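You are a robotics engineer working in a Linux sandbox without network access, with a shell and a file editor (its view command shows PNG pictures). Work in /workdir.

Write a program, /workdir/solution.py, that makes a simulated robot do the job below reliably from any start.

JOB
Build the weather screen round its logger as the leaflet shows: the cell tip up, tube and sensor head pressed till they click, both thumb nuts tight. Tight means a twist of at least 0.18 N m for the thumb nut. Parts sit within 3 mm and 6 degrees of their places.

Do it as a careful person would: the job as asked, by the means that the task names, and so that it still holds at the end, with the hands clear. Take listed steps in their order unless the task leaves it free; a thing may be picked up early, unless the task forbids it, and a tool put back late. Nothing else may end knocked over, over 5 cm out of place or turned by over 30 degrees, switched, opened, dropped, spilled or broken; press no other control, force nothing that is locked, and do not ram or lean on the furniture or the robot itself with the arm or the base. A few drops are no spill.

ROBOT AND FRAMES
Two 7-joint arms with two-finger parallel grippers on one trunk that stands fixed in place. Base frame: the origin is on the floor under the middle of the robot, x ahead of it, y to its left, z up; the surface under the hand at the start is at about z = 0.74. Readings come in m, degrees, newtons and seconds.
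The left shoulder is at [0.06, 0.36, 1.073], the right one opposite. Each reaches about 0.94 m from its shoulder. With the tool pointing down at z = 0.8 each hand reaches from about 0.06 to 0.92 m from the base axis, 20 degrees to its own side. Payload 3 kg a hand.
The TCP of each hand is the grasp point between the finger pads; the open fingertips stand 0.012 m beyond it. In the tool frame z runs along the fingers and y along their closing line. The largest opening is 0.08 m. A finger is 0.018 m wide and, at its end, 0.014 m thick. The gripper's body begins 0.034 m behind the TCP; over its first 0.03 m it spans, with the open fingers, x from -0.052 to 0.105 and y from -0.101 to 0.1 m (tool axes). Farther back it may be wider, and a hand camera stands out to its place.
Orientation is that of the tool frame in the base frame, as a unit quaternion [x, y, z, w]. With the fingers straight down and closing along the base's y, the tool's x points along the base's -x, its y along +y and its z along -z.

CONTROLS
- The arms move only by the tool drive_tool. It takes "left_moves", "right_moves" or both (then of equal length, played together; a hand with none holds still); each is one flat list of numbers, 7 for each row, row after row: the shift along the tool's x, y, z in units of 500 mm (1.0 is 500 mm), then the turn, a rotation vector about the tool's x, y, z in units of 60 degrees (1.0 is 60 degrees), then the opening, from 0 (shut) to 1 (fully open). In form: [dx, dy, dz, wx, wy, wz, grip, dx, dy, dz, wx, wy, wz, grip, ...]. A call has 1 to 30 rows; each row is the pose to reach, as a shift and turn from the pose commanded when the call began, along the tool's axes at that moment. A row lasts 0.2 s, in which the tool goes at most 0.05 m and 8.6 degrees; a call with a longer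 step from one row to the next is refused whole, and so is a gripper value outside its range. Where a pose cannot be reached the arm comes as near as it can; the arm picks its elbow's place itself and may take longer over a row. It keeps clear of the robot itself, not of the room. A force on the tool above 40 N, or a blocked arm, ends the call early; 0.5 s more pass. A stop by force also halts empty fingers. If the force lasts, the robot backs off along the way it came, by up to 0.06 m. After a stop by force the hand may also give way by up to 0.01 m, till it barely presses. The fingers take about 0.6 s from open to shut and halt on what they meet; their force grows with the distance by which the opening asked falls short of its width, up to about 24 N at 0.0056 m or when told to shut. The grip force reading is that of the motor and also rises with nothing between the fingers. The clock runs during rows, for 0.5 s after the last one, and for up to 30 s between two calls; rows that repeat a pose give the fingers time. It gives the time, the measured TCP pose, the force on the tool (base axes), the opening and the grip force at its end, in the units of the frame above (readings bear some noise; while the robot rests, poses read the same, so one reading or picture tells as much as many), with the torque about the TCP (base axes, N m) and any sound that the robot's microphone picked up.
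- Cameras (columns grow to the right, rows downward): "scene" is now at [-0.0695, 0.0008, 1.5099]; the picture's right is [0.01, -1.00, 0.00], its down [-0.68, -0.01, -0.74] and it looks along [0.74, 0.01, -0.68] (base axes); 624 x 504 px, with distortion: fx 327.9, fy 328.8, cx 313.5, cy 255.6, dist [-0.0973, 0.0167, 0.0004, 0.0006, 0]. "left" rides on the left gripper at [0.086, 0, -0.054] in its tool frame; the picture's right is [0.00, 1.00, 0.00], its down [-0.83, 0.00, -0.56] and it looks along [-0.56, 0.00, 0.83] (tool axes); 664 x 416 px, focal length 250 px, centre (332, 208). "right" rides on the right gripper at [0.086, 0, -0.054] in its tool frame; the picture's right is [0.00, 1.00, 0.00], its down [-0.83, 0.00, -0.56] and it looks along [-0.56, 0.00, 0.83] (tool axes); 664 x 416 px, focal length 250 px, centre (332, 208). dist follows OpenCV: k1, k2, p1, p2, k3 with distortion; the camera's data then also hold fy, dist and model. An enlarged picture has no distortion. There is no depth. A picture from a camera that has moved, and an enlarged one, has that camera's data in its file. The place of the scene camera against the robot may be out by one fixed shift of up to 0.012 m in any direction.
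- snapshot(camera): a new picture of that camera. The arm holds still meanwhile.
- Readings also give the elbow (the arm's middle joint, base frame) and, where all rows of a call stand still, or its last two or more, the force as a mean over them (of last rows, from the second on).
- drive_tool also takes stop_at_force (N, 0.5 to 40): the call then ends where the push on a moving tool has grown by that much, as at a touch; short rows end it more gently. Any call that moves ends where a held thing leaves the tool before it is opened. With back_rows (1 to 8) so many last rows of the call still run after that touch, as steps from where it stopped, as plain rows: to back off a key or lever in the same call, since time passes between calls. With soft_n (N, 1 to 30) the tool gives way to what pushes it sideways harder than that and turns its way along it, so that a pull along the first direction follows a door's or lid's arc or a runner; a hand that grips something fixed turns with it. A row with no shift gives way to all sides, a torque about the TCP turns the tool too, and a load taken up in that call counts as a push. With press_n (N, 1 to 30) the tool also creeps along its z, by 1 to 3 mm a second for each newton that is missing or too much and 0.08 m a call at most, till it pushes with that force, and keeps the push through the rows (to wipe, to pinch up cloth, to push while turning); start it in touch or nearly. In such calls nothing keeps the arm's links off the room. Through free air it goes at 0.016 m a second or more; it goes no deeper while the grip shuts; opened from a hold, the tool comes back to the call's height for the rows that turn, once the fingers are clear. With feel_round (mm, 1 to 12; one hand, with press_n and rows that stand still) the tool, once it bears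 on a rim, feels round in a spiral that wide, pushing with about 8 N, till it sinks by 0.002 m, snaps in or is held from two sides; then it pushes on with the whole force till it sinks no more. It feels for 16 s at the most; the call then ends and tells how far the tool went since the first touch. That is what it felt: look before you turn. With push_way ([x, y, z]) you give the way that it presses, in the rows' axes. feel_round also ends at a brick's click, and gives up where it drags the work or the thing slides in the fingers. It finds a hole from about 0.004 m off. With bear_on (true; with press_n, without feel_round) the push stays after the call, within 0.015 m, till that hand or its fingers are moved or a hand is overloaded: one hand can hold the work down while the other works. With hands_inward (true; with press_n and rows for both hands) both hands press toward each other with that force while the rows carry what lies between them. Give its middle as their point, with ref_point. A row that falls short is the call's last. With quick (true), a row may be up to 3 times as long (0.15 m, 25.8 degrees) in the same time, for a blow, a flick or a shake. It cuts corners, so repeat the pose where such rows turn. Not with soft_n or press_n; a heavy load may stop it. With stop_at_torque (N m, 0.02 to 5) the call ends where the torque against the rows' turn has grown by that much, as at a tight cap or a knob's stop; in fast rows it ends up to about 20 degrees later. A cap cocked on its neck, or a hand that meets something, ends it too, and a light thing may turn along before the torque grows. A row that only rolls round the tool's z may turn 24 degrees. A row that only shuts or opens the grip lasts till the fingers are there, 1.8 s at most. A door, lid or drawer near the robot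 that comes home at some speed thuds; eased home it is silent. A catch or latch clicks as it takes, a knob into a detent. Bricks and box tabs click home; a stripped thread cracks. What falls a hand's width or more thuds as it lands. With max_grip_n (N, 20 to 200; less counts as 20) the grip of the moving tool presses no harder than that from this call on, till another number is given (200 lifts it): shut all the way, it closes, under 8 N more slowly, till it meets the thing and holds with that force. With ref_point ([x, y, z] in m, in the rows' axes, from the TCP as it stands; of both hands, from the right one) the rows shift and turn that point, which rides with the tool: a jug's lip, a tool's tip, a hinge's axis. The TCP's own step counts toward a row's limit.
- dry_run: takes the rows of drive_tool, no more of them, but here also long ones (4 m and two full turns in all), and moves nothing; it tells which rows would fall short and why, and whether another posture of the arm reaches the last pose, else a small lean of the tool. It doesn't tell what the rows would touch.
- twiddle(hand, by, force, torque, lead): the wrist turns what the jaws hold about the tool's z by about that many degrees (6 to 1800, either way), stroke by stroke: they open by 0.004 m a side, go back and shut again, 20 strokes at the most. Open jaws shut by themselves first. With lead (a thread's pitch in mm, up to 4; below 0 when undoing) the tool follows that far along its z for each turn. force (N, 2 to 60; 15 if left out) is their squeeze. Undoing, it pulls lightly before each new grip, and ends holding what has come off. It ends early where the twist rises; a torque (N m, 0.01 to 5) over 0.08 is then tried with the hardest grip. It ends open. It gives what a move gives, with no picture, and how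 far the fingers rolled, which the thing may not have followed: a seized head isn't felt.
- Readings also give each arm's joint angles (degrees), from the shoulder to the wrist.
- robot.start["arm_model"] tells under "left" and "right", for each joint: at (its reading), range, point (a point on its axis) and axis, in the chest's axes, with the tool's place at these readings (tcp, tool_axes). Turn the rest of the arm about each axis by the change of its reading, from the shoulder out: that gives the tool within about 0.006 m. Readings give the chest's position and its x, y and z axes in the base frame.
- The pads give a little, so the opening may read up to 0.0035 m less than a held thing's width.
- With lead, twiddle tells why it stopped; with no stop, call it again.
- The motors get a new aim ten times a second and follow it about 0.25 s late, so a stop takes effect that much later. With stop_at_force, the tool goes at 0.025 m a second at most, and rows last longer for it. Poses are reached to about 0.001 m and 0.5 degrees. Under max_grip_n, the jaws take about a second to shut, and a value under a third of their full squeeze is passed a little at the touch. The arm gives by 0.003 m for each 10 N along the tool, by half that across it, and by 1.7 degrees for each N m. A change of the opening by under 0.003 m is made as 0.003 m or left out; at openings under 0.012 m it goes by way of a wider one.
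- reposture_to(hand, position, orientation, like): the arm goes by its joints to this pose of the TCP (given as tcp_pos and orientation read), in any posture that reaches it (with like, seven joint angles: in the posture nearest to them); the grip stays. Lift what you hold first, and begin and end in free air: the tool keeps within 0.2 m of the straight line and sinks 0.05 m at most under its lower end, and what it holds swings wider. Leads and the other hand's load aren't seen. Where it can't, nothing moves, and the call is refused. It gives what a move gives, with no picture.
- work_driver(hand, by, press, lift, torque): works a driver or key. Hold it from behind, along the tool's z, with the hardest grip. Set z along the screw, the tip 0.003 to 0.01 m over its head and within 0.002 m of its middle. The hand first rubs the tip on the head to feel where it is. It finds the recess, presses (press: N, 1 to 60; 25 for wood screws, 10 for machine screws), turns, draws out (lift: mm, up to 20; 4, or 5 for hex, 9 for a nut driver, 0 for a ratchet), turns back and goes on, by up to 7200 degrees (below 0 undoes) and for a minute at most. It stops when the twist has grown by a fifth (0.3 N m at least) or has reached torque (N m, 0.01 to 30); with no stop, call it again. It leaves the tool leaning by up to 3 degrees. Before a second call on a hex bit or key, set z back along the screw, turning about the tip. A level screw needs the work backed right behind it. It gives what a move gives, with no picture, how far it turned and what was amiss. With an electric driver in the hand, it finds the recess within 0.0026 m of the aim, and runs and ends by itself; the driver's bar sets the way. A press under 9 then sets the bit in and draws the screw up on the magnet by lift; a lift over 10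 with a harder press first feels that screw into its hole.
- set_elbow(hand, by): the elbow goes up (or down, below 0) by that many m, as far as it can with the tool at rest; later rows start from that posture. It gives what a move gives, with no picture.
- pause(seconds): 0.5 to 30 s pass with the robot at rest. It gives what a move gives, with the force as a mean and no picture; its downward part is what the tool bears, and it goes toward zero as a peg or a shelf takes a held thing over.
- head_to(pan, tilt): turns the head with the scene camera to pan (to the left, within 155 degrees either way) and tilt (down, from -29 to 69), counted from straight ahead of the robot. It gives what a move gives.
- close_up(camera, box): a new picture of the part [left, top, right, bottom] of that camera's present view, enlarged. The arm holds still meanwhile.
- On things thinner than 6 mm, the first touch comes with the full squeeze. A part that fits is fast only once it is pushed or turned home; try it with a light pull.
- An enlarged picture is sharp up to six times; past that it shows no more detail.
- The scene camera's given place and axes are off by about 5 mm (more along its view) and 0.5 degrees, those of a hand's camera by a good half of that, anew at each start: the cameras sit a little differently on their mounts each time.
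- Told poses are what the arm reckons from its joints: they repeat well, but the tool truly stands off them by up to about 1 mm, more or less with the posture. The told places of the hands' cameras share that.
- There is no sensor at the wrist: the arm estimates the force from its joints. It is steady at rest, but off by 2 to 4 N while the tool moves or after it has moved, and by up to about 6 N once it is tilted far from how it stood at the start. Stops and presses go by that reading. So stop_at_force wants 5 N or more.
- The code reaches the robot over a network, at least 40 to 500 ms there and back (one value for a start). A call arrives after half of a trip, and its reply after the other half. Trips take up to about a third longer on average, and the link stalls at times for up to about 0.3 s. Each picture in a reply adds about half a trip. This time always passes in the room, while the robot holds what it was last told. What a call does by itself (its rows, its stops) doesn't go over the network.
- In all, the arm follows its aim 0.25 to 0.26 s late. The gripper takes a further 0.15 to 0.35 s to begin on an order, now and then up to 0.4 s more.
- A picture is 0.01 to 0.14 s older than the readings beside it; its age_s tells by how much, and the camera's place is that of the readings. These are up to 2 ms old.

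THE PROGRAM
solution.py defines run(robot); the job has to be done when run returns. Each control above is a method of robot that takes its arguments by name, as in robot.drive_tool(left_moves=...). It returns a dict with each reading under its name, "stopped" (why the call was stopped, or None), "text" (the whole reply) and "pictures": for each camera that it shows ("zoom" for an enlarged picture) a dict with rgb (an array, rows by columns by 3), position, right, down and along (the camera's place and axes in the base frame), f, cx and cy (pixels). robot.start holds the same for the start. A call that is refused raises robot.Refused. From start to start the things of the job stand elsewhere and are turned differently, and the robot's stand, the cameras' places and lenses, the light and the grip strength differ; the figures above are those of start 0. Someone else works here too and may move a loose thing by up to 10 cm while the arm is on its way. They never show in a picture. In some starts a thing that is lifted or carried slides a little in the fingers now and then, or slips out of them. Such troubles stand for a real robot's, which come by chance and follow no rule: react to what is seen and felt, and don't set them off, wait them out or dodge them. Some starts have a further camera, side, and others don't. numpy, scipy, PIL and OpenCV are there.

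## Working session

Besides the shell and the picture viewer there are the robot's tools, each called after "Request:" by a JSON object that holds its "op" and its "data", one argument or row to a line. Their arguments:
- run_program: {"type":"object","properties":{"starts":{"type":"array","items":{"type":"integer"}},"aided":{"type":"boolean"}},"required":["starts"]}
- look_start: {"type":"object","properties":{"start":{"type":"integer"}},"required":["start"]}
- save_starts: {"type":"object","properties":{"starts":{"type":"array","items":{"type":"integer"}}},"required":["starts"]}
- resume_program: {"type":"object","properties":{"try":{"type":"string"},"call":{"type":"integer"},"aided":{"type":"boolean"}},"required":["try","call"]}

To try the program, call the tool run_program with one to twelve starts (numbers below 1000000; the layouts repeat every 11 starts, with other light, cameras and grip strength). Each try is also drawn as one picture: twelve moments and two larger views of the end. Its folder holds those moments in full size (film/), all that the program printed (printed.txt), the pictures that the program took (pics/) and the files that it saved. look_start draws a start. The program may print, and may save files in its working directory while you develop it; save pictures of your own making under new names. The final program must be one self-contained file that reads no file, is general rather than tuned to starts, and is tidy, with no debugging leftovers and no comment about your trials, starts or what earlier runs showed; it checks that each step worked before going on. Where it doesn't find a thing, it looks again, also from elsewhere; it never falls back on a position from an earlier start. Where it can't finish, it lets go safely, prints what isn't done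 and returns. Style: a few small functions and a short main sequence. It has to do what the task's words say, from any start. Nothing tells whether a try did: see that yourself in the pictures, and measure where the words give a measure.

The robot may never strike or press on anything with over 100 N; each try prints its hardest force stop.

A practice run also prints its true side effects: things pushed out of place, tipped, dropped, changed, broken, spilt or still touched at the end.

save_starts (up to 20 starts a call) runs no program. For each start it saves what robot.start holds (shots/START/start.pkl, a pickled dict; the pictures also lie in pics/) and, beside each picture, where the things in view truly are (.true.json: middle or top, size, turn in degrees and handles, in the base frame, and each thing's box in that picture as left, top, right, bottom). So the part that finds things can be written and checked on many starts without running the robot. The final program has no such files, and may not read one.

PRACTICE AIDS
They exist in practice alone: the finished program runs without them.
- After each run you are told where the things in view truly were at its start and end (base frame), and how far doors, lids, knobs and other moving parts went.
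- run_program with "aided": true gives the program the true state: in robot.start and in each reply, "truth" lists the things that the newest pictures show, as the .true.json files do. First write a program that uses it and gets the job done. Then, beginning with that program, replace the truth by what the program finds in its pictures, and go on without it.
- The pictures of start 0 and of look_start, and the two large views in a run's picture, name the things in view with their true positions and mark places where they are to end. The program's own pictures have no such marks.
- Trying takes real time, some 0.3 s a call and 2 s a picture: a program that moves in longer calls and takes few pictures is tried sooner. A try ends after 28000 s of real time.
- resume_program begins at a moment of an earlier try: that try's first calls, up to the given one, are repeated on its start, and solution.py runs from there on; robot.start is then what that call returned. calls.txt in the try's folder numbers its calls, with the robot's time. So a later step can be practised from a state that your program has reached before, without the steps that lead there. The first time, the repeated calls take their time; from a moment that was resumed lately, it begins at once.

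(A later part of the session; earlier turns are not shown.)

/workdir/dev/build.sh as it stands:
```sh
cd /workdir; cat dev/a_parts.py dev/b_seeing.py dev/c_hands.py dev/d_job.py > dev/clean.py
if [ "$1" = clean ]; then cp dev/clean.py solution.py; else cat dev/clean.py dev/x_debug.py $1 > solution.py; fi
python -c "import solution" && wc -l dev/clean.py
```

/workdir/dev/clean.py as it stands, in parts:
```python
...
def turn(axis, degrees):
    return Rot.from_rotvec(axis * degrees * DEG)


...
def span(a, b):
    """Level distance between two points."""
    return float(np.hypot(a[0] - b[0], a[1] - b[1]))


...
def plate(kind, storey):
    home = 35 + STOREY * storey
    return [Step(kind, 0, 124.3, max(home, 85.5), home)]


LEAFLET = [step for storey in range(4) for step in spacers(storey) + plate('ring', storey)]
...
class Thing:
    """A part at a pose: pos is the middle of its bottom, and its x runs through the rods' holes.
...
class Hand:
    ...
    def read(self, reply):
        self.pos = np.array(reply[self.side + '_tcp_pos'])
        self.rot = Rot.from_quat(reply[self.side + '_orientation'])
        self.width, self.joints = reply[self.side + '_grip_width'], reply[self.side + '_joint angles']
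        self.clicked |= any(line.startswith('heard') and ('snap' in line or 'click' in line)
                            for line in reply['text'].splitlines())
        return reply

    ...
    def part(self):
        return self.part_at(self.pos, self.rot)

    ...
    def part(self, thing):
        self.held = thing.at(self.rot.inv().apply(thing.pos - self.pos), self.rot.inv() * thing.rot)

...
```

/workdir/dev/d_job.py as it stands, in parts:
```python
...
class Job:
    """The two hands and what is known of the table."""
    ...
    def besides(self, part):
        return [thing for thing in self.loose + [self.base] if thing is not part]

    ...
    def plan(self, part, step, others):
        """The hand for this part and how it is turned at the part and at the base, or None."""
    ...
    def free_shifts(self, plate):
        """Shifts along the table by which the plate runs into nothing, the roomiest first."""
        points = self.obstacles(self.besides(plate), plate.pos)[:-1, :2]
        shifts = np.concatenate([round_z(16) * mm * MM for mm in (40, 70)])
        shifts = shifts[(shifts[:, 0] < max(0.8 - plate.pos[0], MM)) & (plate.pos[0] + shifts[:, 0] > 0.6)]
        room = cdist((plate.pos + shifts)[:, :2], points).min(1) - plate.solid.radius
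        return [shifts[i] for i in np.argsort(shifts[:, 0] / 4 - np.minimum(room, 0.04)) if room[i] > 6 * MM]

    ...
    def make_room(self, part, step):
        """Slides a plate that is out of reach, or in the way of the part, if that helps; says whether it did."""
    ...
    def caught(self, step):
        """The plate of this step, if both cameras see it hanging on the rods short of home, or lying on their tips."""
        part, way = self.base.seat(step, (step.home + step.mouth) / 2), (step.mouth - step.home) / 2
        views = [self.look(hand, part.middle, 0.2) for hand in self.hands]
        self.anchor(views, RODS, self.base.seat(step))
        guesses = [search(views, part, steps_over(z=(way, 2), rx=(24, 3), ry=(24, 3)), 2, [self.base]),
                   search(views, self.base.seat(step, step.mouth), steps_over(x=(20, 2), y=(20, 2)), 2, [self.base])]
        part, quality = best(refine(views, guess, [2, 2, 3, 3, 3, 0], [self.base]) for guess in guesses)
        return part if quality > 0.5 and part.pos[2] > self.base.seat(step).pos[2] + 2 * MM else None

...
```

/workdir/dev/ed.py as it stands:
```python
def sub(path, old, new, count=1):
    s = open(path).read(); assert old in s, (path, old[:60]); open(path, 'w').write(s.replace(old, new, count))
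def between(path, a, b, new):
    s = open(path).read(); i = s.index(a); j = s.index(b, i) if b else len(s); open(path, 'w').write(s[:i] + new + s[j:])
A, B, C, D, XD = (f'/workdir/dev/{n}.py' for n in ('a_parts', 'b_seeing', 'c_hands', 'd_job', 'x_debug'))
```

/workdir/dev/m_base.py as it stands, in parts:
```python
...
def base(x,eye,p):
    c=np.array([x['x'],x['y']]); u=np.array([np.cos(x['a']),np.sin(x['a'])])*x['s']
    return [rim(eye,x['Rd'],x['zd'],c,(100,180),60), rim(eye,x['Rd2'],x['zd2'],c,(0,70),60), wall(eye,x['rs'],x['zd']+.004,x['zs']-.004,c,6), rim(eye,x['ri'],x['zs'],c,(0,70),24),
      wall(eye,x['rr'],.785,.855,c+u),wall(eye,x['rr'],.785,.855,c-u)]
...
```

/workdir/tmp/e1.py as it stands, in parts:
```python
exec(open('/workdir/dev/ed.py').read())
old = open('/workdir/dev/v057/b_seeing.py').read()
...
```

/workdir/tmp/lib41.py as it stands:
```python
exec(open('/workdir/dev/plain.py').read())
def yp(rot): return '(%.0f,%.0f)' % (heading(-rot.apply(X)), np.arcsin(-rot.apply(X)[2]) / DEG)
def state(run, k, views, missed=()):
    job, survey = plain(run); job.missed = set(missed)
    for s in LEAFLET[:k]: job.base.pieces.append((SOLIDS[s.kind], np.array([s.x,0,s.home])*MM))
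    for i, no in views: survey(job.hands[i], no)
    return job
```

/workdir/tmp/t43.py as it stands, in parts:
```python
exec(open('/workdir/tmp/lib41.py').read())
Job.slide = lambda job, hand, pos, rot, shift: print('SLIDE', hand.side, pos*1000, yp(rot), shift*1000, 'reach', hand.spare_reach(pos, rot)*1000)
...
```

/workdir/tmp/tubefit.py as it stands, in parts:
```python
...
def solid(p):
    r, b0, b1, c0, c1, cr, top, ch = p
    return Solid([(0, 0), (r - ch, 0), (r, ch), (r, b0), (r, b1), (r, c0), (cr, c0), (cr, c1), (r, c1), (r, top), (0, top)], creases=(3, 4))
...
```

View /workdir/tmp/a.png

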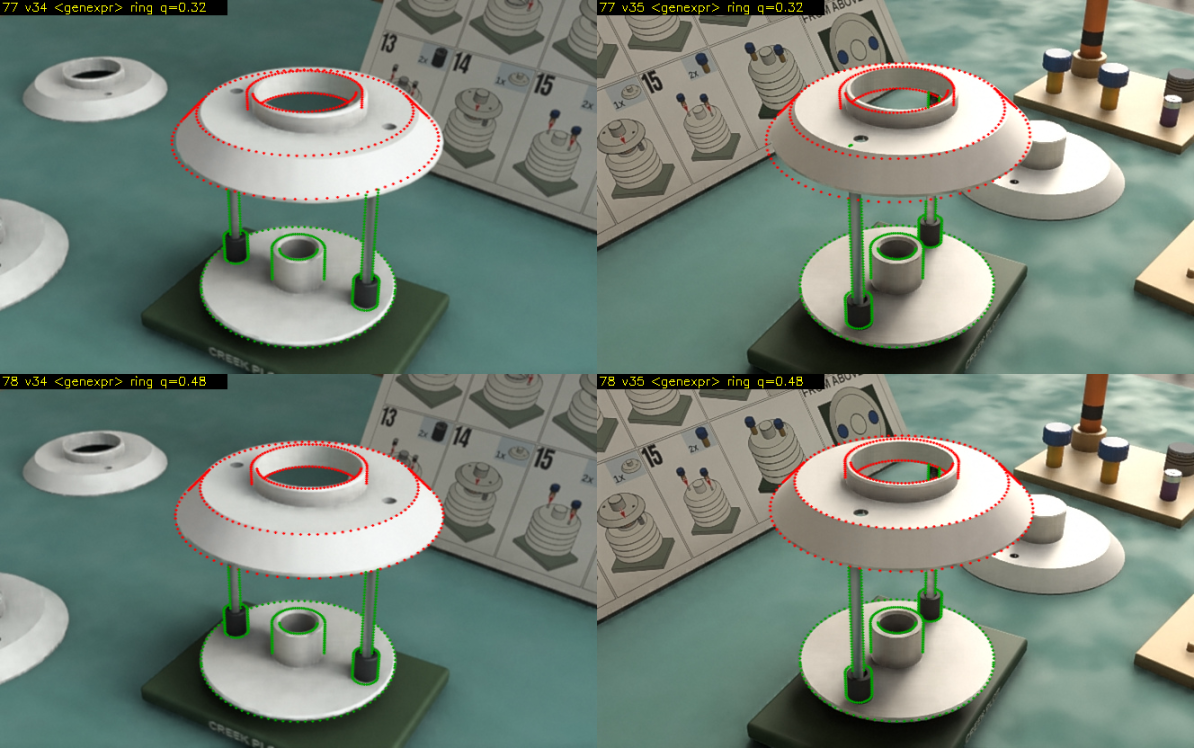

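```bash
cd /workdir && grep -B2 "caught" runs/*/log.txt | grep "caught q=\|genexpr" | sed 's/log.txt//' | cut -c1-150 | tail -50; cat dev/load.py
```

```text
runs/058_start157/: 293.2   fit14 v[8, 9] caught q=0.76 ring [771.6 -16.7 784.7] tilt [-3.1 -8.7] yaw -96.4
runs/058_start157/: 317.3   fit19 v[10, 11] caught q=0.84 ring [771.  -18.4 776.3] tilt [-0.2  0.3] yaw -96.6
runs/060_start165/: 399.1   fit119 v[54, 55] caught q=0.14 ring [758.1 -19.8 812.8] tilt [19.5 -9.2] yaw -76.4
runs/060_start166/: 275.3   fit57 v[34, 35] caught q=0.54 ring [779.3  -3.7 784.7] tilt [-1.5 -9. ] yaw -94.0
runs/060_start166/: 296.9   fit62 v[36, 37] caught q=0.55 ring [778.5  -5.4 776.2] tilt [0.8 0.2] yaw -94.2
runs/068_start200/- 255.1   fit81 v[34, 35] <genexpr> q=0.38 ring [744.3 -26.7 864.6] tilt [0.5 2.3] yaw -97.7
runs/068_start200/- 255.1   fit82 v[34, 35] <genexpr> q=0.79 ring [743.8 -28.7 864.7] tilt [0.1 0. ] yaw -97.7
runs/068_start201/- 232.4   fit66 v[32, 33] <genexpr> q=0.18 ring [760.3 -25.1 787.2] tilt [20.2 20.3] yaw -92.5
runs/068_start201/- 232.4   fit67 v[32, 33] <genexpr> q=0.15 ring [783.5  -8.  865.2] tilt [-0.3  0.4] yaw -96.6
runs/068_start203/- 256.1   fit63 v[32, 33] <genexpr> q=0.33 ring [744.9 -11.4 865.8] tilt [-0.3  1.2] yaw -89.5
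runs/068_start203/- 256.1   fit64 v[32, 33] <genexpr> q=0.54 ring [745.  -12.4 865.8] tilt [0.  0.1] yaw -89.5
runs/068_start209/- 238.7   fit77 v[34, 35] <genexpr> q=0.32 ring [766.4 -25.7 863.6] tilt [0.2 1.9] yaw -74.5
runs/068_start209/- 238.7   fit78 v[34, 35] <genexpr> q=0.48 ring [766.5 -28.6 864.1] tilt [-0.7  0.4] yaw -74.5
runs/068_start209/- 340.1   fit102 v[47, 48] <genexpr> q=0.33 ring [766.2 -27.1 863.9] tilt [-0.3  1.3] yaw -74.5
runs/068_start209/- 340.1   fit103 v[47, 48] <genexpr> q=0.64 ring [766.9 -28.6 863.8] tilt [-0.3  0.2] yaw -74.5
for f in ('a_parts', 'b_seeing', 'c_hands', 'd_job'): exec(compile(open(f'/workdir/dev/{f}.py').read(), f, 'exec'))
import pickle, json, glob, time, sys, os
np.set_printoptions(precision=1, suppress=True, linewidth=200)
def overlay(view, things, others=(), sc=1, boxes=False):
    im = cv2.resize(view.picture['rgb'][..., ::-1], None, fx=sc, fy=sc, interpolation=cv2.INTER_CUBIC).copy()
    if boxes:
        for pos, rot, bs in view.hands:
            for b in bs:
                c = pos + rot.apply(np.array(list(itertools.product(*b.T))))
                if ((c - view.eye) @ view.axes[:, 2]).min() > 0.01:
                    cv2.polylines(im, [cv2.convexHull((view.project(c) * sc).astype(np.int32))], True, (255, 128, 0), 1)
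    for k, t in enumerate(things):
        local, n = outline(view, t, list(others) + [o for o in things if o is not t])
        for u, v in view.project(t.world(local)):
            cv2.circle(im, (int(((u + .5) * sc - .5) * 16), int(((v + .5) * sc - .5) * 16)), 14, (0, 160, 0) if t.kind == 'base' else (0, 0, 255), -1, cv2.LINE_AA, 4)
    return cv2.rotate(im, cv2.ROTATE_180)
def label(im, text):
    cv2.rectangle(im, (0, 0), (len(text) * 9, 16), (0, 0, 0), -1); cv2.putText(im, text, (2, 12), 0, 0.45, (0, 255, 255), 1); return im
def sheet(ims, out, cols=3, sc=1):
    H, W = int(416 * sc), int(664 * sc)
    ims = [cv2.resize(i, (W, H), interpolation=cv2.INTER_AREA) for i in ims]
    while len(ims) % cols: ims.append(ims[0] * 0)
    cv2.imwrite(out, np.vstack([np.hstack(ims[i:i + cols]) for i in range(0, len(ims), cols)]))
def unpack(t):
    return Thing(t[0], t[1], Rot.from_quat(t[2]), [(SOLIDS.get(n, ROD), at) for n, at in t[3]])
_cache = {}
def load(run):
    if run not in _cache: _cache[run] = pickle.load(open(glob.glob(f'/workdir/runs/{run}*')[0] + '/log.pkl', 'rb'))
    return _cache[run]
def view_no(run, no, eye=None, axes=None):
    e = load(run)['views'][no]; pic = dict(e['picture']); pic['rgb'] = cv2.imdecode(pic['rgb'], 1)
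    v = View(pic, e['mount'], e['hands'], e['white']); v.no = no
    if eye is not None: v.eye, v.axes = eye, axes
    return v
def fit_no(run, k):
    f = load(run)['fits'][k]
    return [view_no(run, *v) for v in f['views']], unpack(f['thing']), [unpack(o) for o in f['others']], f
```

```bash
cd /workdir && python - <<'E'
exec(open('/workdir/dev/ed.py').read())
sub(D, "return part if quality > 0.5 and part.pos[2]", "return part if quality > 0.4 and part.pos[2]")
E
grep "survey" runs/068_start201/log.txt | tail -4 | grep -o "survey v[0-9]* [a-z]* ([^)]*)\|ring_\?([^)]*)" | tr '\n' ' '; echo
cat > tmp/t44.py <<'E'
exec(open('/workdir/tmp/lib41.py').read())
res = []
Job.slide = lambda job, hand, pos, rot, shift: res.append((hand.side, shift))
job = state('068_start201', 11, [], ['ring']); t0 = time.time()
print(job.base.pos)
roof = Thing('roof', [0.848, -0.204, job.table])
for x in np.arange(0.98, 0.6, -0.04):
    row = ''
    for y in np.arange(0.46, -0.15, -0.04):
        ring = Thing('ring', [x, y, job.table], turn(Z, -85))
        if span(ring.pos, job.base.pos) < 0.125 or span(ring.pos, roof.pos) < 0.135: row += '  '; continue
        job.loose = [ring, roof]
        if job.plan(ring, LEAFLET[11], job.besides(ring)): row += ' .'
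        elif job.make_room(ring, LEAFLET[11]): row += ' s'
        else: row += ' X'
    print('%.2f' % x, row, flush=True)
print(time.time() - t0)
E
timeout 550 python tmp/t44.py
```

```text
survey v28 right (0.66, 0.3) ring(669,332,740) ring(649,159,740) ring(856,367,740) survey v29 right (0.87, 0.3) ring(669,332,740) ring(649,159,740) ring(856,367,740) survey v30 left (0.66, 0.3) ring(856,367,740) ring(649,159,740) ring(669,331,740) survey v31 left (0.87, 0.3) ring(649,159,740) ring(669,331,740) ring(856,367,740) 
[ 0.8 -0.   0.7]Traceback (most recent call last):
  File "/workdir/tmp/t44.py", line 14, in <module>
    elif job.make_room(ring, LEAFLET[11]): row += ' s'
         ~~~~~~~~~~~~~^^^^^^^^^^^^^^^^^^^
  File "d_job", line 192, in make_room
  File "d_job", line 169, in free_shifts
    return umr_minimum(a, axis, None, out, keepdims, initial, where)
ValueError: zero-size array to reduction operation minimum which has no identity
```

```bash
cd /workdir && python - <<'E'
exec(open('/workdir/dev/ed.py').read())
sub(D, "points).min(1) - plate.solid.radius", "points).min(1, initial=1) - plate.solid.radius")
E
timeout 570 python tmp/t44.py
```

```text
[ 0.8 -0.   0.7]
0.98  X X s s X X X X X X X X X X X X
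0.94  s s s s s s s s s s X X X X X  
0.90  . . . . . . . . . s X X X X    
0.86  . . . . . . . . . s            
0.82  . . . . . . . . . .            
0.78  . . . . . . . . .              
0.74  . . . . . . . . .              
0.70  . . . . . . . . . .           .
0.66  . . . . . . . . . . .       . .
0.62  . . . . . . . . . . . . . . . .
107.02866697311401
```

```bash
cd /workdir && sh dev/build.sh clean && mkdir -p dev/v069 && cp dev/[abcd]_*.py dev/v069/ && awk 'length > 120' solution.py; python -m pyflakes solution.py 2>&1 | head
```

```text
1383 dev/clean.py
python3.13: No module named pyflakes
```

Request:
{"op": "run_program", "data": {
  "starts": [202,205,212,213,214,215,216,217,218,219,220,221]
}}

```text
start 202: the program ran to its end; ended at 1278 s after 485 calls; force stops 0; side effects: none; picture: runs/069_start202/film.png
truly, at the start (base frame, m): screen base middle [0.744, -0.013, 0.808], turned -79.0 degrees; louvre ring middle [0.648, 0.179, 0.752], turned -88.0 degrees; louvre ring middle [0.669, 0.364, 0.752], turned -122.0 degrees; louvre ring middle [0.835, 0.158, 0.752], turned -89.0 degrees; louvre ring middle [0.878, 0.33, 0.752], turned -103.0 degrees; screen roof middle [0.846, -0.205, 0.759], turned -105.0 degrees; spacer middle [0.625, -0.188, 0.757], turned -85.0 degrees; spacer middle [0.629, -0.238, 0.757], turned -85.0 degrees; spacer middle [0.634, -0.288, 0.757], turned -85.0 degrees; spacer middle [0.638, -0.338, 0.757], turned -85.0 degrees; spacer middle [0.643, -0.387, 0.757], turned -85.0 degrees; spacer middle [0.675, -0.184, 0.757], turned -85.0 degrees; spacer middle [0.679, -0.234, 0.757], turned -85.0 degrees; spacer middle [0.684, -0.283, 0.757], turned -85.0 degrees; spacer middle [0.688, -0.333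, 0.757], turned -85.0 degrees; spacer middle [0.693, -0.383, 0.757], turned -85.0 degrees
truly, at the end (base frame, m): screen base middle [0.744, -0.013, 0.808], turned -79.0 degrees; louvre ring middle [0.743, -0.013, 0.805], turned -79.0 degrees; louvre ring middle [0.743, -0.013, 0.842], turned -80.0 degrees; louvre ring middle [0.744, -0.013, 0.787], turned -78.0 degrees; louvre ring middle [0.743, -0.013, 0.824], turned -79.0 degrees; screen roof middle [0.744, -0.012, 0.868], turned -79.0 degrees; spacer middle [0.751, -0.055, 0.779], turned -75.0 degrees; spacer middle [0.751, -0.055, 0.797], turned -79.0 degrees; spacer middle [0.752, -0.055, 0.816], turned -76.0 degrees; spacer middle [0.752, -0.055, 0.834], turned -72.0 degrees; spacer middle [0.735, 0.03, 0.779], turned -75.0 degrees; spacer middle [0.735, 0.029, 0.797], turned -75.0 degrees; spacer middle [0.736, 0.03, 0.816], turned -77.0 degrees; spacer middle [0.736, 0.03, 0.834], turned -76.0 degrees; spacer middle [0.736, 0.03, 0.853], turned -76.0 degrees; logger cell middle [0.744, -0.013, 0.863], turned -73.0 degrees
The weather screen is built.

start 205: the program ran to its end; ended at 1104 s after 493 calls; force stops 0; side effects: none; picture: runs/069_start205/film.png
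truly, at the start (base frame, m): screen base middle [0.746, -0.01, 0.808], turned -84.0 degrees; louvre ring middle [0.675, 0.17, 0.752], turned -82.0 degrees; louvre ring middle [0.688, 0.368, 0.752], turned -90.0 degrees; louvre ring middle [0.845, 0.17, 0.752], turned -70.0 degrees; louvre ring middle [0.851, 0.389, 0.752], turned -76.0 degrees; screen roof middle [0.859, -0.219, 0.759], turned -81.0 degrees; spacer middle [0.656, -0.15, 0.757], turned -97.0 degrees; spacer middle [0.651, -0.199, 0.757], turned -97.0 degrees; spacer middle [0.645, -0.249, 0.757], turned -97.0 degrees; spacer middle [0.639, -0.299, 0.757], turned -97.0 degrees; spacer middle [0.633, -0.348, 0.757], turned -97.0 degrees; spacer middle [0.706, -0.155, 0.757], turned -97.0 degrees; spacer middle [0.7, -0.205, 0.757], turned -97.0 degrees; spacer middle [0.695, -0.255, 0.757], turned -97.0 degrees; spacer middle [0.689, -0.304, 0.757], turned -97.0 degrees; spacer middle [0.683, -0.354, 0.757], turned -97.0 degrees
truly, at the end (base frame, m): screen base middle [0.746, -0.01, 0.808], turned -84.0 degrees; louvre ring middle [0.746, -0.01, 0.787], turned -83.0 degrees; louvre ring middle [0.746, -0.01, 0.824], turned -84.0 degrees; louvre ring middle [0.746, -0.009, 0.805], turned -83.0 degrees; louvre ring middle [0.746, -0.009, 0.842], turned -83.0 degrees; screen roof middle [0.746, -0.009, 0.868], turned -84.0 degrees; spacer middle [0.75, -0.052, 0.779], turned -91.0 degrees; spacer middle [0.751, -0.052, 0.797], turned -87.0 degrees; spacer middle [0.751, -0.052, 0.816], turned -88.0 degrees; spacer middle [0.75, -0.052, 0.834], turned -90.0 degrees; spacer middle [0.741, 0.033, 0.779], turned -98.0 degrees; spacer middle [0.741, 0.034, 0.797], turned -85.0 degrees; spacer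 middle [0.741, 0.033, 0.816], turned -87.0 degrees; spacer middle [0.741, 0.034, 0.834], turned -89.0 degrees; spacer middle [0.741, 0.033, 0.853], turned -85.0 degrees; logger cell middle [0.746, -0.01, 0.863], turned -95.0 degrees
The weather screen is built.

start 212: the program ran to its end; ended at 1186 s after 499 calls; force stops 0; side effects: none; picture: runs/069_start212/film.png
truly, at the start (base frame, m): screen base middle [0.77, -0.018, 0.808], turned -96.0 degrees; louvre ring middle [0.649, 0.16, 0.752], turned -82.0 degrees; louvre ring middle [0.669, 0.332, 0.752], turned -102.0 degrees; louvre ring middle [0.839, 0.166, 0.752], turned -78.0 degrees; louvre ring middle [0.856, 0.367, 0.752], turned -94.0 degrees; screen roof middle [0.848, -0.204, 0.759], turned -90.0 degrees; spacer middle [0.643, -0.163, 0.757], turned -100.0 degrees; spacer middle [0.634, -0.212, 0.757], turned -100.0 degrees; spacer middle [0.625, -0.262, 0.757], turned -100.0 degrees; spacer middle [0.616, -0.311, 0.757], turned -100.0 degrees; spacer middle [0.607, -0.36, 0.757], turned -100.0 degrees; spacer middle [0.693, -0.172, 0.757], turned -100.0 degrees; spacer middle [0.684, -0.221, 0.757], turned -100.0 degrees; spacer middle [0.675, -0.271, 0.757], turned -100.0 degrees; spacer middle [0.666, -0.32, 0.757], turned -100.0 degrees; spacer middle [0.657, -0.369, 0.757], turned -100.0 degrees
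truly, at the end (base frame, m): screen base middle [0.77, -0.017, 0.808], turned -97.0 degrees; louvre ring middle [0.77, -0.017, 0.805], turned -97.0 degrees; louvre ring middle [0.77, -0.018, 0.824], turned -97.0 degrees; louvre ring middle [0.77, -0.017, 0.787], turned -97.0 degrees; louvre ring middle [0.77, -0.018, 0.842], turned -97.0 degrees; screen roof middle [0.77, -0.017, 0.868], turned -97.0 degrees; spacer middle [0.765, -0.06, 0.779], turned -98.0 degrees; spacer middle [0.765, -0.06, 0.797], turned -98.0 degrees; spacer middle [0.765, -0.06, 0.816], turned -98.0 degrees; spacer middle [0.775, 0.025, 0.779], turned -107.0 degrees; spacer middle [0.775, 0.025, 0.797], turned -124.0 degrees; spacer middle [0.775, 0.026, 0.816], turned -99.0 degrees; logger cell middle [0.77, -0.018, 0.863], turned -123.0 degrees; thumb nut middle [0.775, 0.025, 0.882], turned -156.0 degrees; thumb nut middle [0.765, -0.06, 0.882], turned -152.0 degrees; spacer board middle [0.65, -0.265, 0.747], turned -100.0 degrees
The weather screen is built.

start 213: the program ran to its end; ended at 1110 s after 511 calls; force stops 0; side effects: none; picture: runs/069_start213/film.png
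truly, at the start (base frame, m): screen base middle [0.744, -0.013, 0.808], turned -79.0 degrees; louvre ring middle [0.648, 0.179, 0.752], turned -88.0 degrees; louvre ring middle [0.669, 0.364, 0.752], turned -122.0 degrees; louvre ring middle [0.835, 0.158, 0.752], turned -89.0 degrees; louvre ring middle [0.878, 0.33, 0.752], turned -103.0 degrees; screen roof middle [0.846, -0.205, 0.759], turned -105.0 degrees; spacer middle [0.625, -0.188, 0.757], turned -85.0 degrees; spacer middle [0.629, -0.238, 0.757], turned -85.0 degrees; spacer middle [0.634, -0.288, 0.757], turned -85.0 degrees; spacer middle [0.638, -0.338, 0.757], turned -85.0 degrees; spacer middle [0.643, -0.387, 0.757], turned -85.0 degrees; spacer middle [0.675, -0.184, 0.757], turned -85.0 degrees; spacer middle [0.679, -0.234, 0.757], turned -85.0 degrees; spacer middle [0.684, -0.283, 0.757], turned -85.0 degrees; spacer middle [0.688, -0.333, 0.757], turned -85.0 degrees; spacer middle [0.693, -0.383, 0.757], turned -85.0 degrees
truly, at the end (base frame, m): screen base middle [0.744, -0.012, 0.808], turned -79.0 degrees; louvre ring middle [0.744, -0.012, 0.805], turned -79.0 degrees; louvre ring middle [0.744, -0.012, 0.824], turned -79.0 degrees; louvre ring middle [0.744, -0.012, 0.787], turned -79.0 degrees; louvre ring middle [0.743, -0.012, 0.842], turned -79.0 degrees; screen roof middle [0.744, -0.011, 0.868], turned -80.0 degrees; spacer middle [0.752, -0.055, 0.779], turned -77.0 degrees; spacer middle [0.752, -0.054, 0.797], turned -75.0 degrees; spacer middle [0.752, -0.055, 0.816], turned -76.0 degrees; spacer middle [0.735, 0.03, 0.779], turned -77.0 degrees; spacer middle [0.735, 0.03, 0.797], turned -74.0 degrees; spacer middle [0.735, 0.031, 0.816], turned -76.0 degrees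; spacer middle [0.736, 0.03, 0.834], turned -76.0 degrees; logger cell middle [0.744, -0.012, 0.863], turned -73.0 degrees; logger tube middle [0.744, -0.012, 0.818], turned -65.0 degrees; sensor head middle [0.744, -0.012, 0.869], turned -73.0 degrees
The weather screen is built.

start 214: the program ran to its end; ended at 1106 s after 509 calls; force stops 0; side effects: none; picture: runs/069_start214/film.png
truly, at the start (base frame, m): screen base middle [0.746, -0.009, 0.808], turned -89.0 degrees; louvre ring middle [0.658, 0.167, 0.752], turned -76.0 degrees; louvre ring middle [0.673, 0.339, 0.752], turned -93.0 degrees; louvre ring middle [0.84, 0.164, 0.752], turned -75.0 degrees; louvre ring middle [0.869, 0.375, 0.752], turned -79.0 degrees; screen roof middle [0.791, -0.255, 0.759], turned -90.0 degrees; spacer middle [0.617, -0.209, 0.757], turned -91.0 degrees; spacer middle [0.616, -0.259, 0.757], turned -91.0 degrees; spacer middle [0.615, -0.309, 0.757], turned -91.0 degrees; spacer middle [0.614, -0.359, 0.757], turned -91.0 degrees; spacer middle [0.613, -0.409, 0.757], turned -91.0 degrees; spacer middle [0.667, -0.21, 0.757], turned -91.0 degrees; spacer middle [0.666, -0.26, 0.757], turned -91.0 degrees; spacer middle [0.665, -0.31, 0.757], turned -91.0 degrees; spacer middle [0.664, -0.36, 0.757], turned -91.0 degrees; spacer middle [0.663, -0.41, 0.757], turned -91.0 degrees
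truly, at the end (base frame, m): screen base middle [0.746, -0.008, 0.808], turned -89.0 degrees; louvre ring middle [0.746, -0.009, 0.805], turned -89.0 degrees; louvre ring middle [0.746, -0.009, 0.824], turned -90.0 degrees; louvre ring middle [0.746, -0.008, 0.787], turned -89.0 degrees; louvre ring middle [0.746, -0.008, 0.842], turned -90.0 degrees; screen roof middle [0.745, -0.007, 0.868], turned -90.0 degrees; spacer middle [0.746, -0.051, 0.779], turned -89.0 degrees; spacer middle [0.746, -0.051, 0.797], turned -90.0 degrees; spacer middle [0.745, 0.035, 0.779], turned -89.0 degrees; spacer middle [0.745, 0.035, 0.797], turned -90.0 degrees; logger cell middle [0.746, -0.008, 0.863], turned -85.0 degrees; logger tube middle [0.746, -0.008, 0.818], turned -87.0 degrees; thumb nut middle [0.745, 0.035, 0.882], turned -112.0 degrees; thumb nut middle [0.746, -0.051, 0.882], turned -144.0 degrees; spacer board middle [0.64, -0.31, 0.747], turned -91.0 degrees; logger board middle [0.835, -0.401, 0.753], turned -87.0 degrees
The weather screen is built.

start 215: the program ran to its end; ended at 1142 s after 502 calls; force stops 0; side effects: none; picture: runs/069_start215/film.png
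truly, at the start (base frame, m): screen base middle [0.788, -0.02, 0.808], turned -79.0 degrees; louvre ring middle [0.667, 0.161, 0.752], turned -81.0 degrees; louvre ring middle [0.666, 0.337, 0.752], turned -98.0 degrees; louvre ring middle [0.845, 0.17, 0.752], turned -70.0 degrees; louvre ring middle [0.826, 0.366, 0.752], turned -83.0 degrees; screen roof middle [0.808, -0.203, 0.759], turned -77.0 degrees; spacer middle [0.607, -0.129, 0.757], turned -88.0 degrees; spacer middle [0.609, -0.179, 0.757], turned -88.0 degrees; spacer middle [0.611, -0.229, 0.757], turned -88.0 degrees; spacer middle [0.613, -0.279, 0.757], turned -88.0 degrees; spacer middle [0.615, -0.329, 0.757], turned -88.0 degrees; spacer middle [0.657, -0.127, 0.757], turned -88.0 degrees; spacer middle [0.659, -0.177, 0.757], turned -88.0 degrees; spacer middle [0.661, -0.227, 0.757], turned -88.0 degrees; spacer middle [0.663, -0.277, 0.757], turned -88.0 degrees; spacer middle [0.665, -0.327, 0.757], turned -88.0 degrees
truly, at the end (base frame, m): screen base middle [0.788, -0.019, 0.808], turned -80.0 degrees; louvre ring middle [0.788, -0.02, 0.805], turned -80.0 degrees; louvre ring middle [0.788, -0.019, 0.824], turned -80.0 degrees; louvre ring middle [0.788, -0.019, 0.787], turned -79.0 degrees; louvre ring middle [0.788, -0.019, 0.842], turned -79.0 degrees; screen roof middle [0.788, -0.018, 0.868], turned -80.0 degrees; spacer middle [0.781, 0.023, 0.797], turned -78.0 degrees; spacer middle [0.795, -0.061, 0.797], turned -79.0 degrees; spacer middle [0.796, -0.061, 0.816], turned -78.0 degrees; spacer middle [0.781, 0.023, 0.779], turned -78.0 degrees; spacer middle [0.795, -0.061, 0.779], turned -79.0 degrees; spacer middle [0.781, 0.023, 0.816], turned -79.0 degrees;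 spacer middle [0.781, 0.023, 0.834], turned -78.0 degrees; logger cell middle [0.788, -0.019, 0.863], turned -53.0 degrees; logger tube middle [0.788, -0.019, 0.818], turned -52.0 degrees; sensor head middle [0.788, -0.019, 0.869], turned -70.0 degrees
The weather screen is built.

start 216: the program ran to its end; ended at 1100 s after 486 calls; force stops 0; side effects: none; picture: runs/069_start216/film.png
truly, at the start (base frame, m): screen base middle [0.746, -0.009, 0.808], turned -84.0 degrees; louvre ring middle [0.675, 0.17, 0.752], turned -82.0 degrees; louvre ring middle [0.688, 0.368, 0.752], turned -90.0 degrees; louvre ring middle [0.845, 0.17, 0.752], turned -70.0 degrees; louvre ring middle [0.851, 0.389, 0.752], turned -76.0 degrees; screen roof middle [0.859, -0.219, 0.759], turned -81.0 degrees; spacer middle [0.656, -0.149, 0.757], turned -97.0 degrees; spacer middle [0.651, -0.199, 0.757], turned -97.0 degrees; spacer middle [0.645, -0.249, 0.757], turned -97.0 degrees; spacer middle [0.639, -0.298, 0.757], turned -97.0 degrees; spacer middle [0.634, -0.348, 0.757], turned -97.0 degrees; spacer middle [0.706, -0.155, 0.757], turned -97.0 degrees; spacer middle [0.7, -0.205, 0.757], turned -97.0 degrees; spacer middle [0.695, -0.254, 0.757], turned -97.0 degrees; spacer middle [0.689, -0.304, 0.757], turned -97.0 degrees; spacer middle [0.683, -0.354, 0.757], turned -97.0 degrees
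truly, at the end (base frame, m): screen base middle [0.745, -0.009, 0.808], turned -83.0 degrees; louvre ring middle [0.745, -0.009, 0.787], turned -83.0 degrees; louvre ring middle [0.745, -0.009, 0.824], turned -83.0 degrees; louvre ring middle [0.745, -0.009, 0.805], turned -83.0 degrees; louvre ring middle [0.746, -0.009, 0.842], turned -83.0 degrees; screen roof middle [0.745, -0.008, 0.868], turned -83.0 degrees; spacer middle [0.75, -0.052, 0.779], turned -92.0 degrees; spacer middle [0.751, -0.052, 0.797], turned -89.0 degrees; spacer middle [0.751, -0.052, 0.816], turned -88.0 degrees; spacer middle [0.74, 0.034, 0.779], turned -97.0 degrees; spacer middle [0.74, 0.034, 0.797], turned -88.0 degrees; spacer middle [0.74, 0.034, 0.816], turned -89.0 degrees; thumb nut middle [0.74, 0.034, 0.882], turned -142.0 degrees; thumb nut middle [0.75, -0.052, 0.882], turned -149.0 degrees; spacer board middle [0.67, -0.251, 0.747], turned -97.0 degrees; logger board middle [0.844, -0.42, 0.753], turned -102.0 degrees
The weather screen is built.

start 217: the program ran to its end; ended at 1262 s after 502 calls; force stops 0; side effects: none; picture: runs/069_start217/film.png
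truly, at the start (base frame, m): screen base middle [0.743, -0.029, 0.808], turned -89.0 degrees; louvre ring middle [0.645, 0.143, 0.752], turned -78.0 degrees; louvre ring middle [0.689, 0.347, 0.752], turned -91.0 degrees; louvre ring middle [0.839, 0.16, 0.752], turned -90.0 degrees; louvre ring middle [0.912, 0.32, 0.752], turned -80.0 degrees; screen roof middle [0.818, -0.226, 0.759], turned -60.0 degrees; spacer middle [0.627, -0.169, 0.757], turned -91.0 degrees; spacer middle [0.626, -0.219, 0.757], turned -91.0 degrees; spacer middle [0.626, -0.269, 0.757], turned -91.0 degrees; spacer middle [0.626, -0.319, 0.757], turned -91.0 degrees; spacer middle [0.625, -0.369, 0.757], turned -91.0 degrees; spacer middle [0.677, -0.17, 0.757], turned -91.0 degrees; spacer middle [0.676, -0.22, 0.757], turned -91.0 degrees; spacer middle [0.676, -0.27, 0.757], turned -91.0 degrees; spacer middle [0.676, -0.32, 0.757], turned -91.0 degrees; spacer middle [0.675, -0.37, 0.757], turned -91.0 degrees
truly, at the end (base frame, m): screen base middle [0.743, -0.028, 0.808], turned -89.0 degrees; louvre ring middle [0.743, -0.028, 0.805], turned -89.0 degrees; louvre ring middle [0.743, -0.028, 0.824], turned -89.0 degrees; louvre ring middle [0.743, -0.028, 0.787], turned -89.0 degrees; louvre ring middle [0.743, -0.029, 0.842], turned -90.0 degrees; screen roof middle [0.743, -0.028, 0.868], turned -89.0 degrees; spacer middle [0.743, -0.071, 0.779], turned -89.0 degrees; spacer middle [0.743, -0.071, 0.797], turned -90.0 degrees; spacer middle [0.743, -0.072, 0.816], turned -89.0 degrees; spacer middle [0.743, -0.071, 0.834], turned -89.0 degrees; spacer middle [0.743, -0.071, 0.853], turned -90.0 degrees; spacer middle [0.742, 0.015, 0.779], turned -89.0 degrees; spacer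 middle [0.742, 0.014, 0.797], turned -91.0 degrees; spacer middle [0.742, 0.014, 0.816], turned -90.0 degrees; spacer middle [0.742, 0.015, 0.834], turned -90.0 degrees; spacer middle [0.742, 0.015, 0.853], turned -90.0 degrees
The weather screen is built.

start 218: the program ran to its end; ended at 1189 s after 542 calls; force stops 0; side effects: none; picture: runs/069_start218/film.png
truly, at the start (base frame, m): screen base middle [0.754, -0.026, 0.808], turned -102.0 degrees; louvre ring middle [0.671, 0.173, 0.752], turned -92.0 degrees; louvre ring middle [0.656, 0.35, 0.752], turned -105.0 degrees; louvre ring middle [0.839, 0.171, 0.752], turned -69.0 degrees; louvre ring middle [0.85, 0.378, 0.752], turned -101.0 degrees; screen roof middle [0.913, -0.172, 0.759], turned -89.0 degrees; spacer middle [0.646, -0.2, 0.757], turned -100.0 degrees; spacer middle [0.638, -0.25, 0.757], turned -100.0 degrees; spacer middle [0.63, -0.299, 0.757], turned -100.0 degrees; spacer middle [0.621, -0.348, 0.757], turned -100.0 degrees; spacer middle [0.613, -0.398, 0.757], turned -100.0 degrees; spacer middle [0.695, -0.209, 0.757], turned -100.0 degrees; spacer middle [0.687, -0.258, 0.757], turned -100.0 degrees; spacer middle [0.679, -0.307, 0.757], turned -100.0 degrees; spacer middle [0.671, -0.357, 0.757], turned -100.0 degrees; spacer middle [0.662, -0.406, 0.757], turned -100.0 degrees
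truly, at the end (base frame, m): screen base middle [0.754, -0.025, 0.808], turned -102.0 degrees; louvre ring middle [0.754, -0.025, 0.805], turned -102.0 degrees; louvre ring middle [0.754, -0.026, 0.824], turned -102.0 degrees; louvre ring middle [0.755, -0.025, 0.787], turned -102.0 degrees; louvre ring middle [0.754, -0.026, 0.842], turned -103.0 degrees; screen roof middle [0.755, -0.025, 0.868], turned -102.0 degrees; spacer middle [0.746, -0.067, 0.779], turned -103.0 degrees; spacer middle [0.745, -0.068, 0.797], turned -103.0 degrees; spacer middle [0.746, -0.068, 0.816], turned -103.0 degrees; spacer middle [0.745, -0.068, 0.834], turned -103.0 degrees; spacer middle [0.745, -0.067, 0.853], turned -111.0 degrees; spacer middle [0.763, 0.017, 0.779], turned -103.0 degrees; spacer middle [0.763, 0.017, 0.797], turned -102.0 degrees; spacer middle [0.763, 0.017, 0.816], turned -102.0 degrees; spacer middle [0.763, 0.017, 0.834], turned -115.0 degrees; spacer middle [0.763, 0.017, 0.853], turned -111.0 degrees
The weather screen is built.

start 219: the program ran to its end; ended at 1421 s after 571 calls; force stops 0; side effects: none; picture: runs/069_start219/film.png
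truly, at the start (base frame, m): screen base middle [0.742, -0.019, 0.808], turned -92.0 degrees; louvre ring middle [0.647, 0.152, 0.752], turned -85.0 degrees; louvre ring middle [0.668, 0.37, 0.752], turned -120.0 degrees; louvre ring middle [0.828, 0.157, 0.752], turned -74.0 degrees; louvre ring middle [0.855, 0.377, 0.752], turned -91.0 degrees; screen roof middle [0.881, -0.247, 0.759], turned -100.0 degrees; spacer middle [0.658, -0.185, 0.757], turned -98.0 degrees; spacer middle [0.651, -0.235, 0.757], turned -98.0 degrees; spacer middle [0.644, -0.284, 0.757], turned -98.0 degrees; spacer middle [0.637, -0.334, 0.757], turned -98.0 degrees; spacer middle [0.63, -0.383, 0.757], turned -98.0 degrees; spacer middle [0.707, -0.192, 0.757], turned -98.0 degrees; spacer middle [0.7, -0.242, 0.757], turned -98.0 degrees; spacer middle [0.693, -0.291, 0.757], turned -98.0 degrees; spacer middle [0.686, -0.341, 0.757], turned -98.0 degrees; spacer middle [0.679, -0.39, 0.757], turned -98.0 degrees
truly, at the end (base frame, m): screen base middle [0.742, -0.018, 0.808], turned -91.0 degrees; louvre ring middle [0.742, -0.018, 0.787], turned -91.0 degrees; louvre ring middle [0.742, -0.019, 0.824], turned -92.0 degrees; louvre ring middle [0.742, -0.019, 0.805], turned -91.0 degrees; louvre ring middle [0.742, -0.019, 0.842], turned -92.0 degrees; screen roof middle [0.742, -0.018, 0.868], turned -93.0 degrees; spacer middle [0.741, -0.062, 0.779], turned -97.0 degrees; spacer middle [0.741, -0.061, 0.797], turned -95.0 degrees; spacer middle [0.74, -0.062, 0.816], turned -93.0 degrees; spacer middle [0.743, 0.024, 0.779], turned -93.0 degrees; spacer middle [0.743, 0.024, 0.797], turned -100.0 degrees; spacer middle [0.743, 0.024, 0.816], turned -99.0 degrees;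 logger cell middle [0.742, -0.018, 0.863], turned -91.0 degrees; logger tube middle [0.742, -0.018, 0.818], turned -91.0 degrees; sensor head middle [0.742, -0.018, 0.869], turned -92.0 degrees; thumb nut middle [0.743, 0.025, 0.882], turned -144.0 degrees
The weather screen is built.

start 220: the program ran to its end; ended at 1065 s after 501 calls; force stops 0; side effects: none; picture: runs/069_start220/film.png
truly, at the start (base frame, m): screen base middle [0.764, -0.023, 0.808], turned -74.0 degrees; louvre ring middle [0.648, 0.175, 0.752], turned -85.0 degrees; louvre ring middle [0.671, 0.38, 0.752], turned -109.0 degrees; louvre ring middle [0.82, 0.162, 0.752], turned -72.0 degrees; louvre ring middle [0.86, 0.353, 0.752], turned -105.0 degrees; screen roof middle [0.806, -0.226, 0.759], turned -79.0 degrees; spacer middle [0.603, -0.176, 0.757], turned -87.0 degrees; spacer middle [0.606, -0.226, 0.757], turned -87.0 degrees; spacer middle [0.609, -0.276, 0.757], turned -87.0 degrees; spacer middle [0.612, -0.326, 0.757], turned -87.0 degrees; spacer middle [0.615, -0.376, 0.757], turned -87.0 degrees; spacer middle [0.653, -0.173, 0.757], turned -87.0 degrees; spacer middle [0.656, -0.223, 0.757], turned -87.0 degrees; spacer middle [0.659, -0.273, 0.757], turned -87.0 degrees; spacer middle [0.662, -0.323, 0.757], turned -87.0 degrees; spacer middle [0.665, -0.373, 0.757], turned -87.0 degrees
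truly, at the end (base frame, m): screen base middle [0.764, -0.023, 0.808], turned -74.0 degrees; louvre ring middle [0.765, -0.023, 0.805], turned -74.0 degrees; louvre ring middle [0.765, -0.023, 0.842], turned -74.0 degrees; louvre ring middle [0.765, -0.023, 0.787], turned -74.0 degrees; louvre ring middle [0.765, -0.023, 0.824], turned -74.0 degrees; screen roof middle [0.764, -0.022, 0.868], turned -74.0 degrees; spacer middle [0.776, -0.065, 0.779], turned -70.0 degrees; spacer middle [0.776, -0.065, 0.797], turned -71.0 degrees; spacer middle [0.776, -0.064, 0.816], turned -71.0 degrees; spacer middle [0.776, -0.065, 0.834], turned -72.0 degrees; spacer middle [0.753, 0.018, 0.779], turned -71.0 degrees; spacer middle [0.753, 0.018, 0.797], turned -72.0 degrees; spacer middle [0.752, 0.018, 0.816], turned -71.0 degrees; spacer middle [0.752, 0.018, 0.834], turned -64.0 degrees; spacer middle [0.753, 0.018, 0.853], turned -68.0 degrees; logger cell middle [0.764, -0.023, 0.863], turned -78.0 degrees
The weather screen is built.

start 221: the program ran to its end; ended at 1276 s after 491 calls; force stops 0; side effects: none; picture: runs/069_start221/film.png
truly, at the start (base frame, m): screen base middle [0.779, -0.007, 0.808], turned -94.0 degrees; louvre ring middle [0.675, 0.17, 0.752], turned -82.0 degrees; louvre ring middle [0.659, 0.363, 0.752], turned -94.0 degrees; louvre ring middle [0.866, 0.173, 0.752], turned -73.0 degrees; louvre ring middle [0.826, 0.351, 0.752], turned -78.0 degrees; screen roof middle [0.807, -0.199, 0.759], turned -79.0 degrees; spacer middle [0.633, -0.134, 0.757], turned -94.0 degrees; spacer middle [0.63, -0.184, 0.757], turned -94.0 degrees; spacer middle [0.626, -0.234, 0.757], turned -94.0 degrees; spacer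 middle [0.622, -0.284, 0.757], turned -94.0 degrees; spacer middle [0.618, -0.334, 0.757], turned -94.0 degrees; spacer middle [0.683, -0.138, 0.757], turned -94.0 degrees; spacer middle [0.679, -0.188, 0.757], turned -94.0 degrees; spacer middle [0.676, -0.238, 0.757], turned -94.0 degrees; spacer middle [0.672, -0.288, 0.757], turned -94.0 degrees; spacer middle [0.668, -0.337, 0.757], turned -94.0 degrees
truly, at the end (base frame, m): screen base middle [0.778, -0.006, 0.808], turned -94.0 degrees; louvre ring middle [0.779, -0.007, 0.805], turned -94.0 degrees; louvre ring middle [0.779, -0.006, 0.842], turned -95.0 degrees; louvre ring middle [0.779, -0.007, 0.787], turned -94.0 degrees; louvre ring middle [0.779, -0.006, 0.824], turned -95.0 degrees; screen roof middle [0.779, -0.006, 0.868], turned -95.0 degrees; spacer middle [0.775, -0.05, 0.779], turned -99.0 degrees; spacer middle [0.775, -0.05, 0.797], turned -100.0 degrees; spacer middle [0.775, -0.05, 0.816], turned -94.0 degrees; spacer middle [0.775, -0.049, 0.834], turned -97.0 degrees; spacer middle [0.775, -0.049, 0.853], turned -96.0 degrees; spacer middle [0.782, 0.036, 0.779], turned -97.0 degrees; spacer middle [0.782, 0.036, 0.797], turned -90.0 degrees; spacer middle [0.782, 0.036, 0.816], turned -98.0 degrees; spacer middle [0.782, 0.036, 0.834], turned -97.0 degrees; spacer middle [0.782, 0.036, 0.853], turned -99.0 degrees
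The weather screen is built.
```

```bash
cd /workdir; cat tmp/t19.py; python tmp/t19.py 069 | cut -c1-170
```

```text
exec(open('/workdir/dev/load.py').read())
ims = []
for d in sorted(glob.glob(f'/workdir/runs/{sys.argv[1]}_*')):
    names = sorted(glob.glob(d + '/pics/*zoom.png'))
    calls = [l.split()[-1] for l in open(d + '/calls.txt')]
    print(d[-3:], len(names), 'twiddles', calls.count('twiddle'), 'surveys at', [os.path.basename(n)[:3] for n in names[15:] if json.load(open(n[:-3] + 'json'))['f'] < 540 and json.load(open(n[:-3] + 'json'))['position'][2] > 0.99 and json.load(open(n[:-3] + 'json'))['f'] > 490])
    ims.append(label(cv2.rotate(cv2.imread(names[-3]), cv2.ROTATE_180), d[-3:]))
sheet(ims, '/workdir/tmp/a.png', 3, 0.7)
202 113 twiddles 10 surveys at []
205 117 twiddles 10 surveys at []
212 119 twiddles 10 surveys at []
213 120 twiddles 10 surveys at ['250', '323']
214 121 twiddles 10 surveys at []
215 119 twiddles 10 surveys at ['244']
216 113 twiddles 10 surveys at []
217 117 twiddles 10 surveys at ['116']
218 135 twiddles 10 surveys at ['338', '340', '344', '346', '492', '494', '498', '500']
219 142 twiddles 10 surveys at ['284', '287', '290', '292', '309', '318', '384', '386', '390', '392']
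220 119 twiddles 10 surveys at []
221 117 twiddles 10 surveys at ['185']
```

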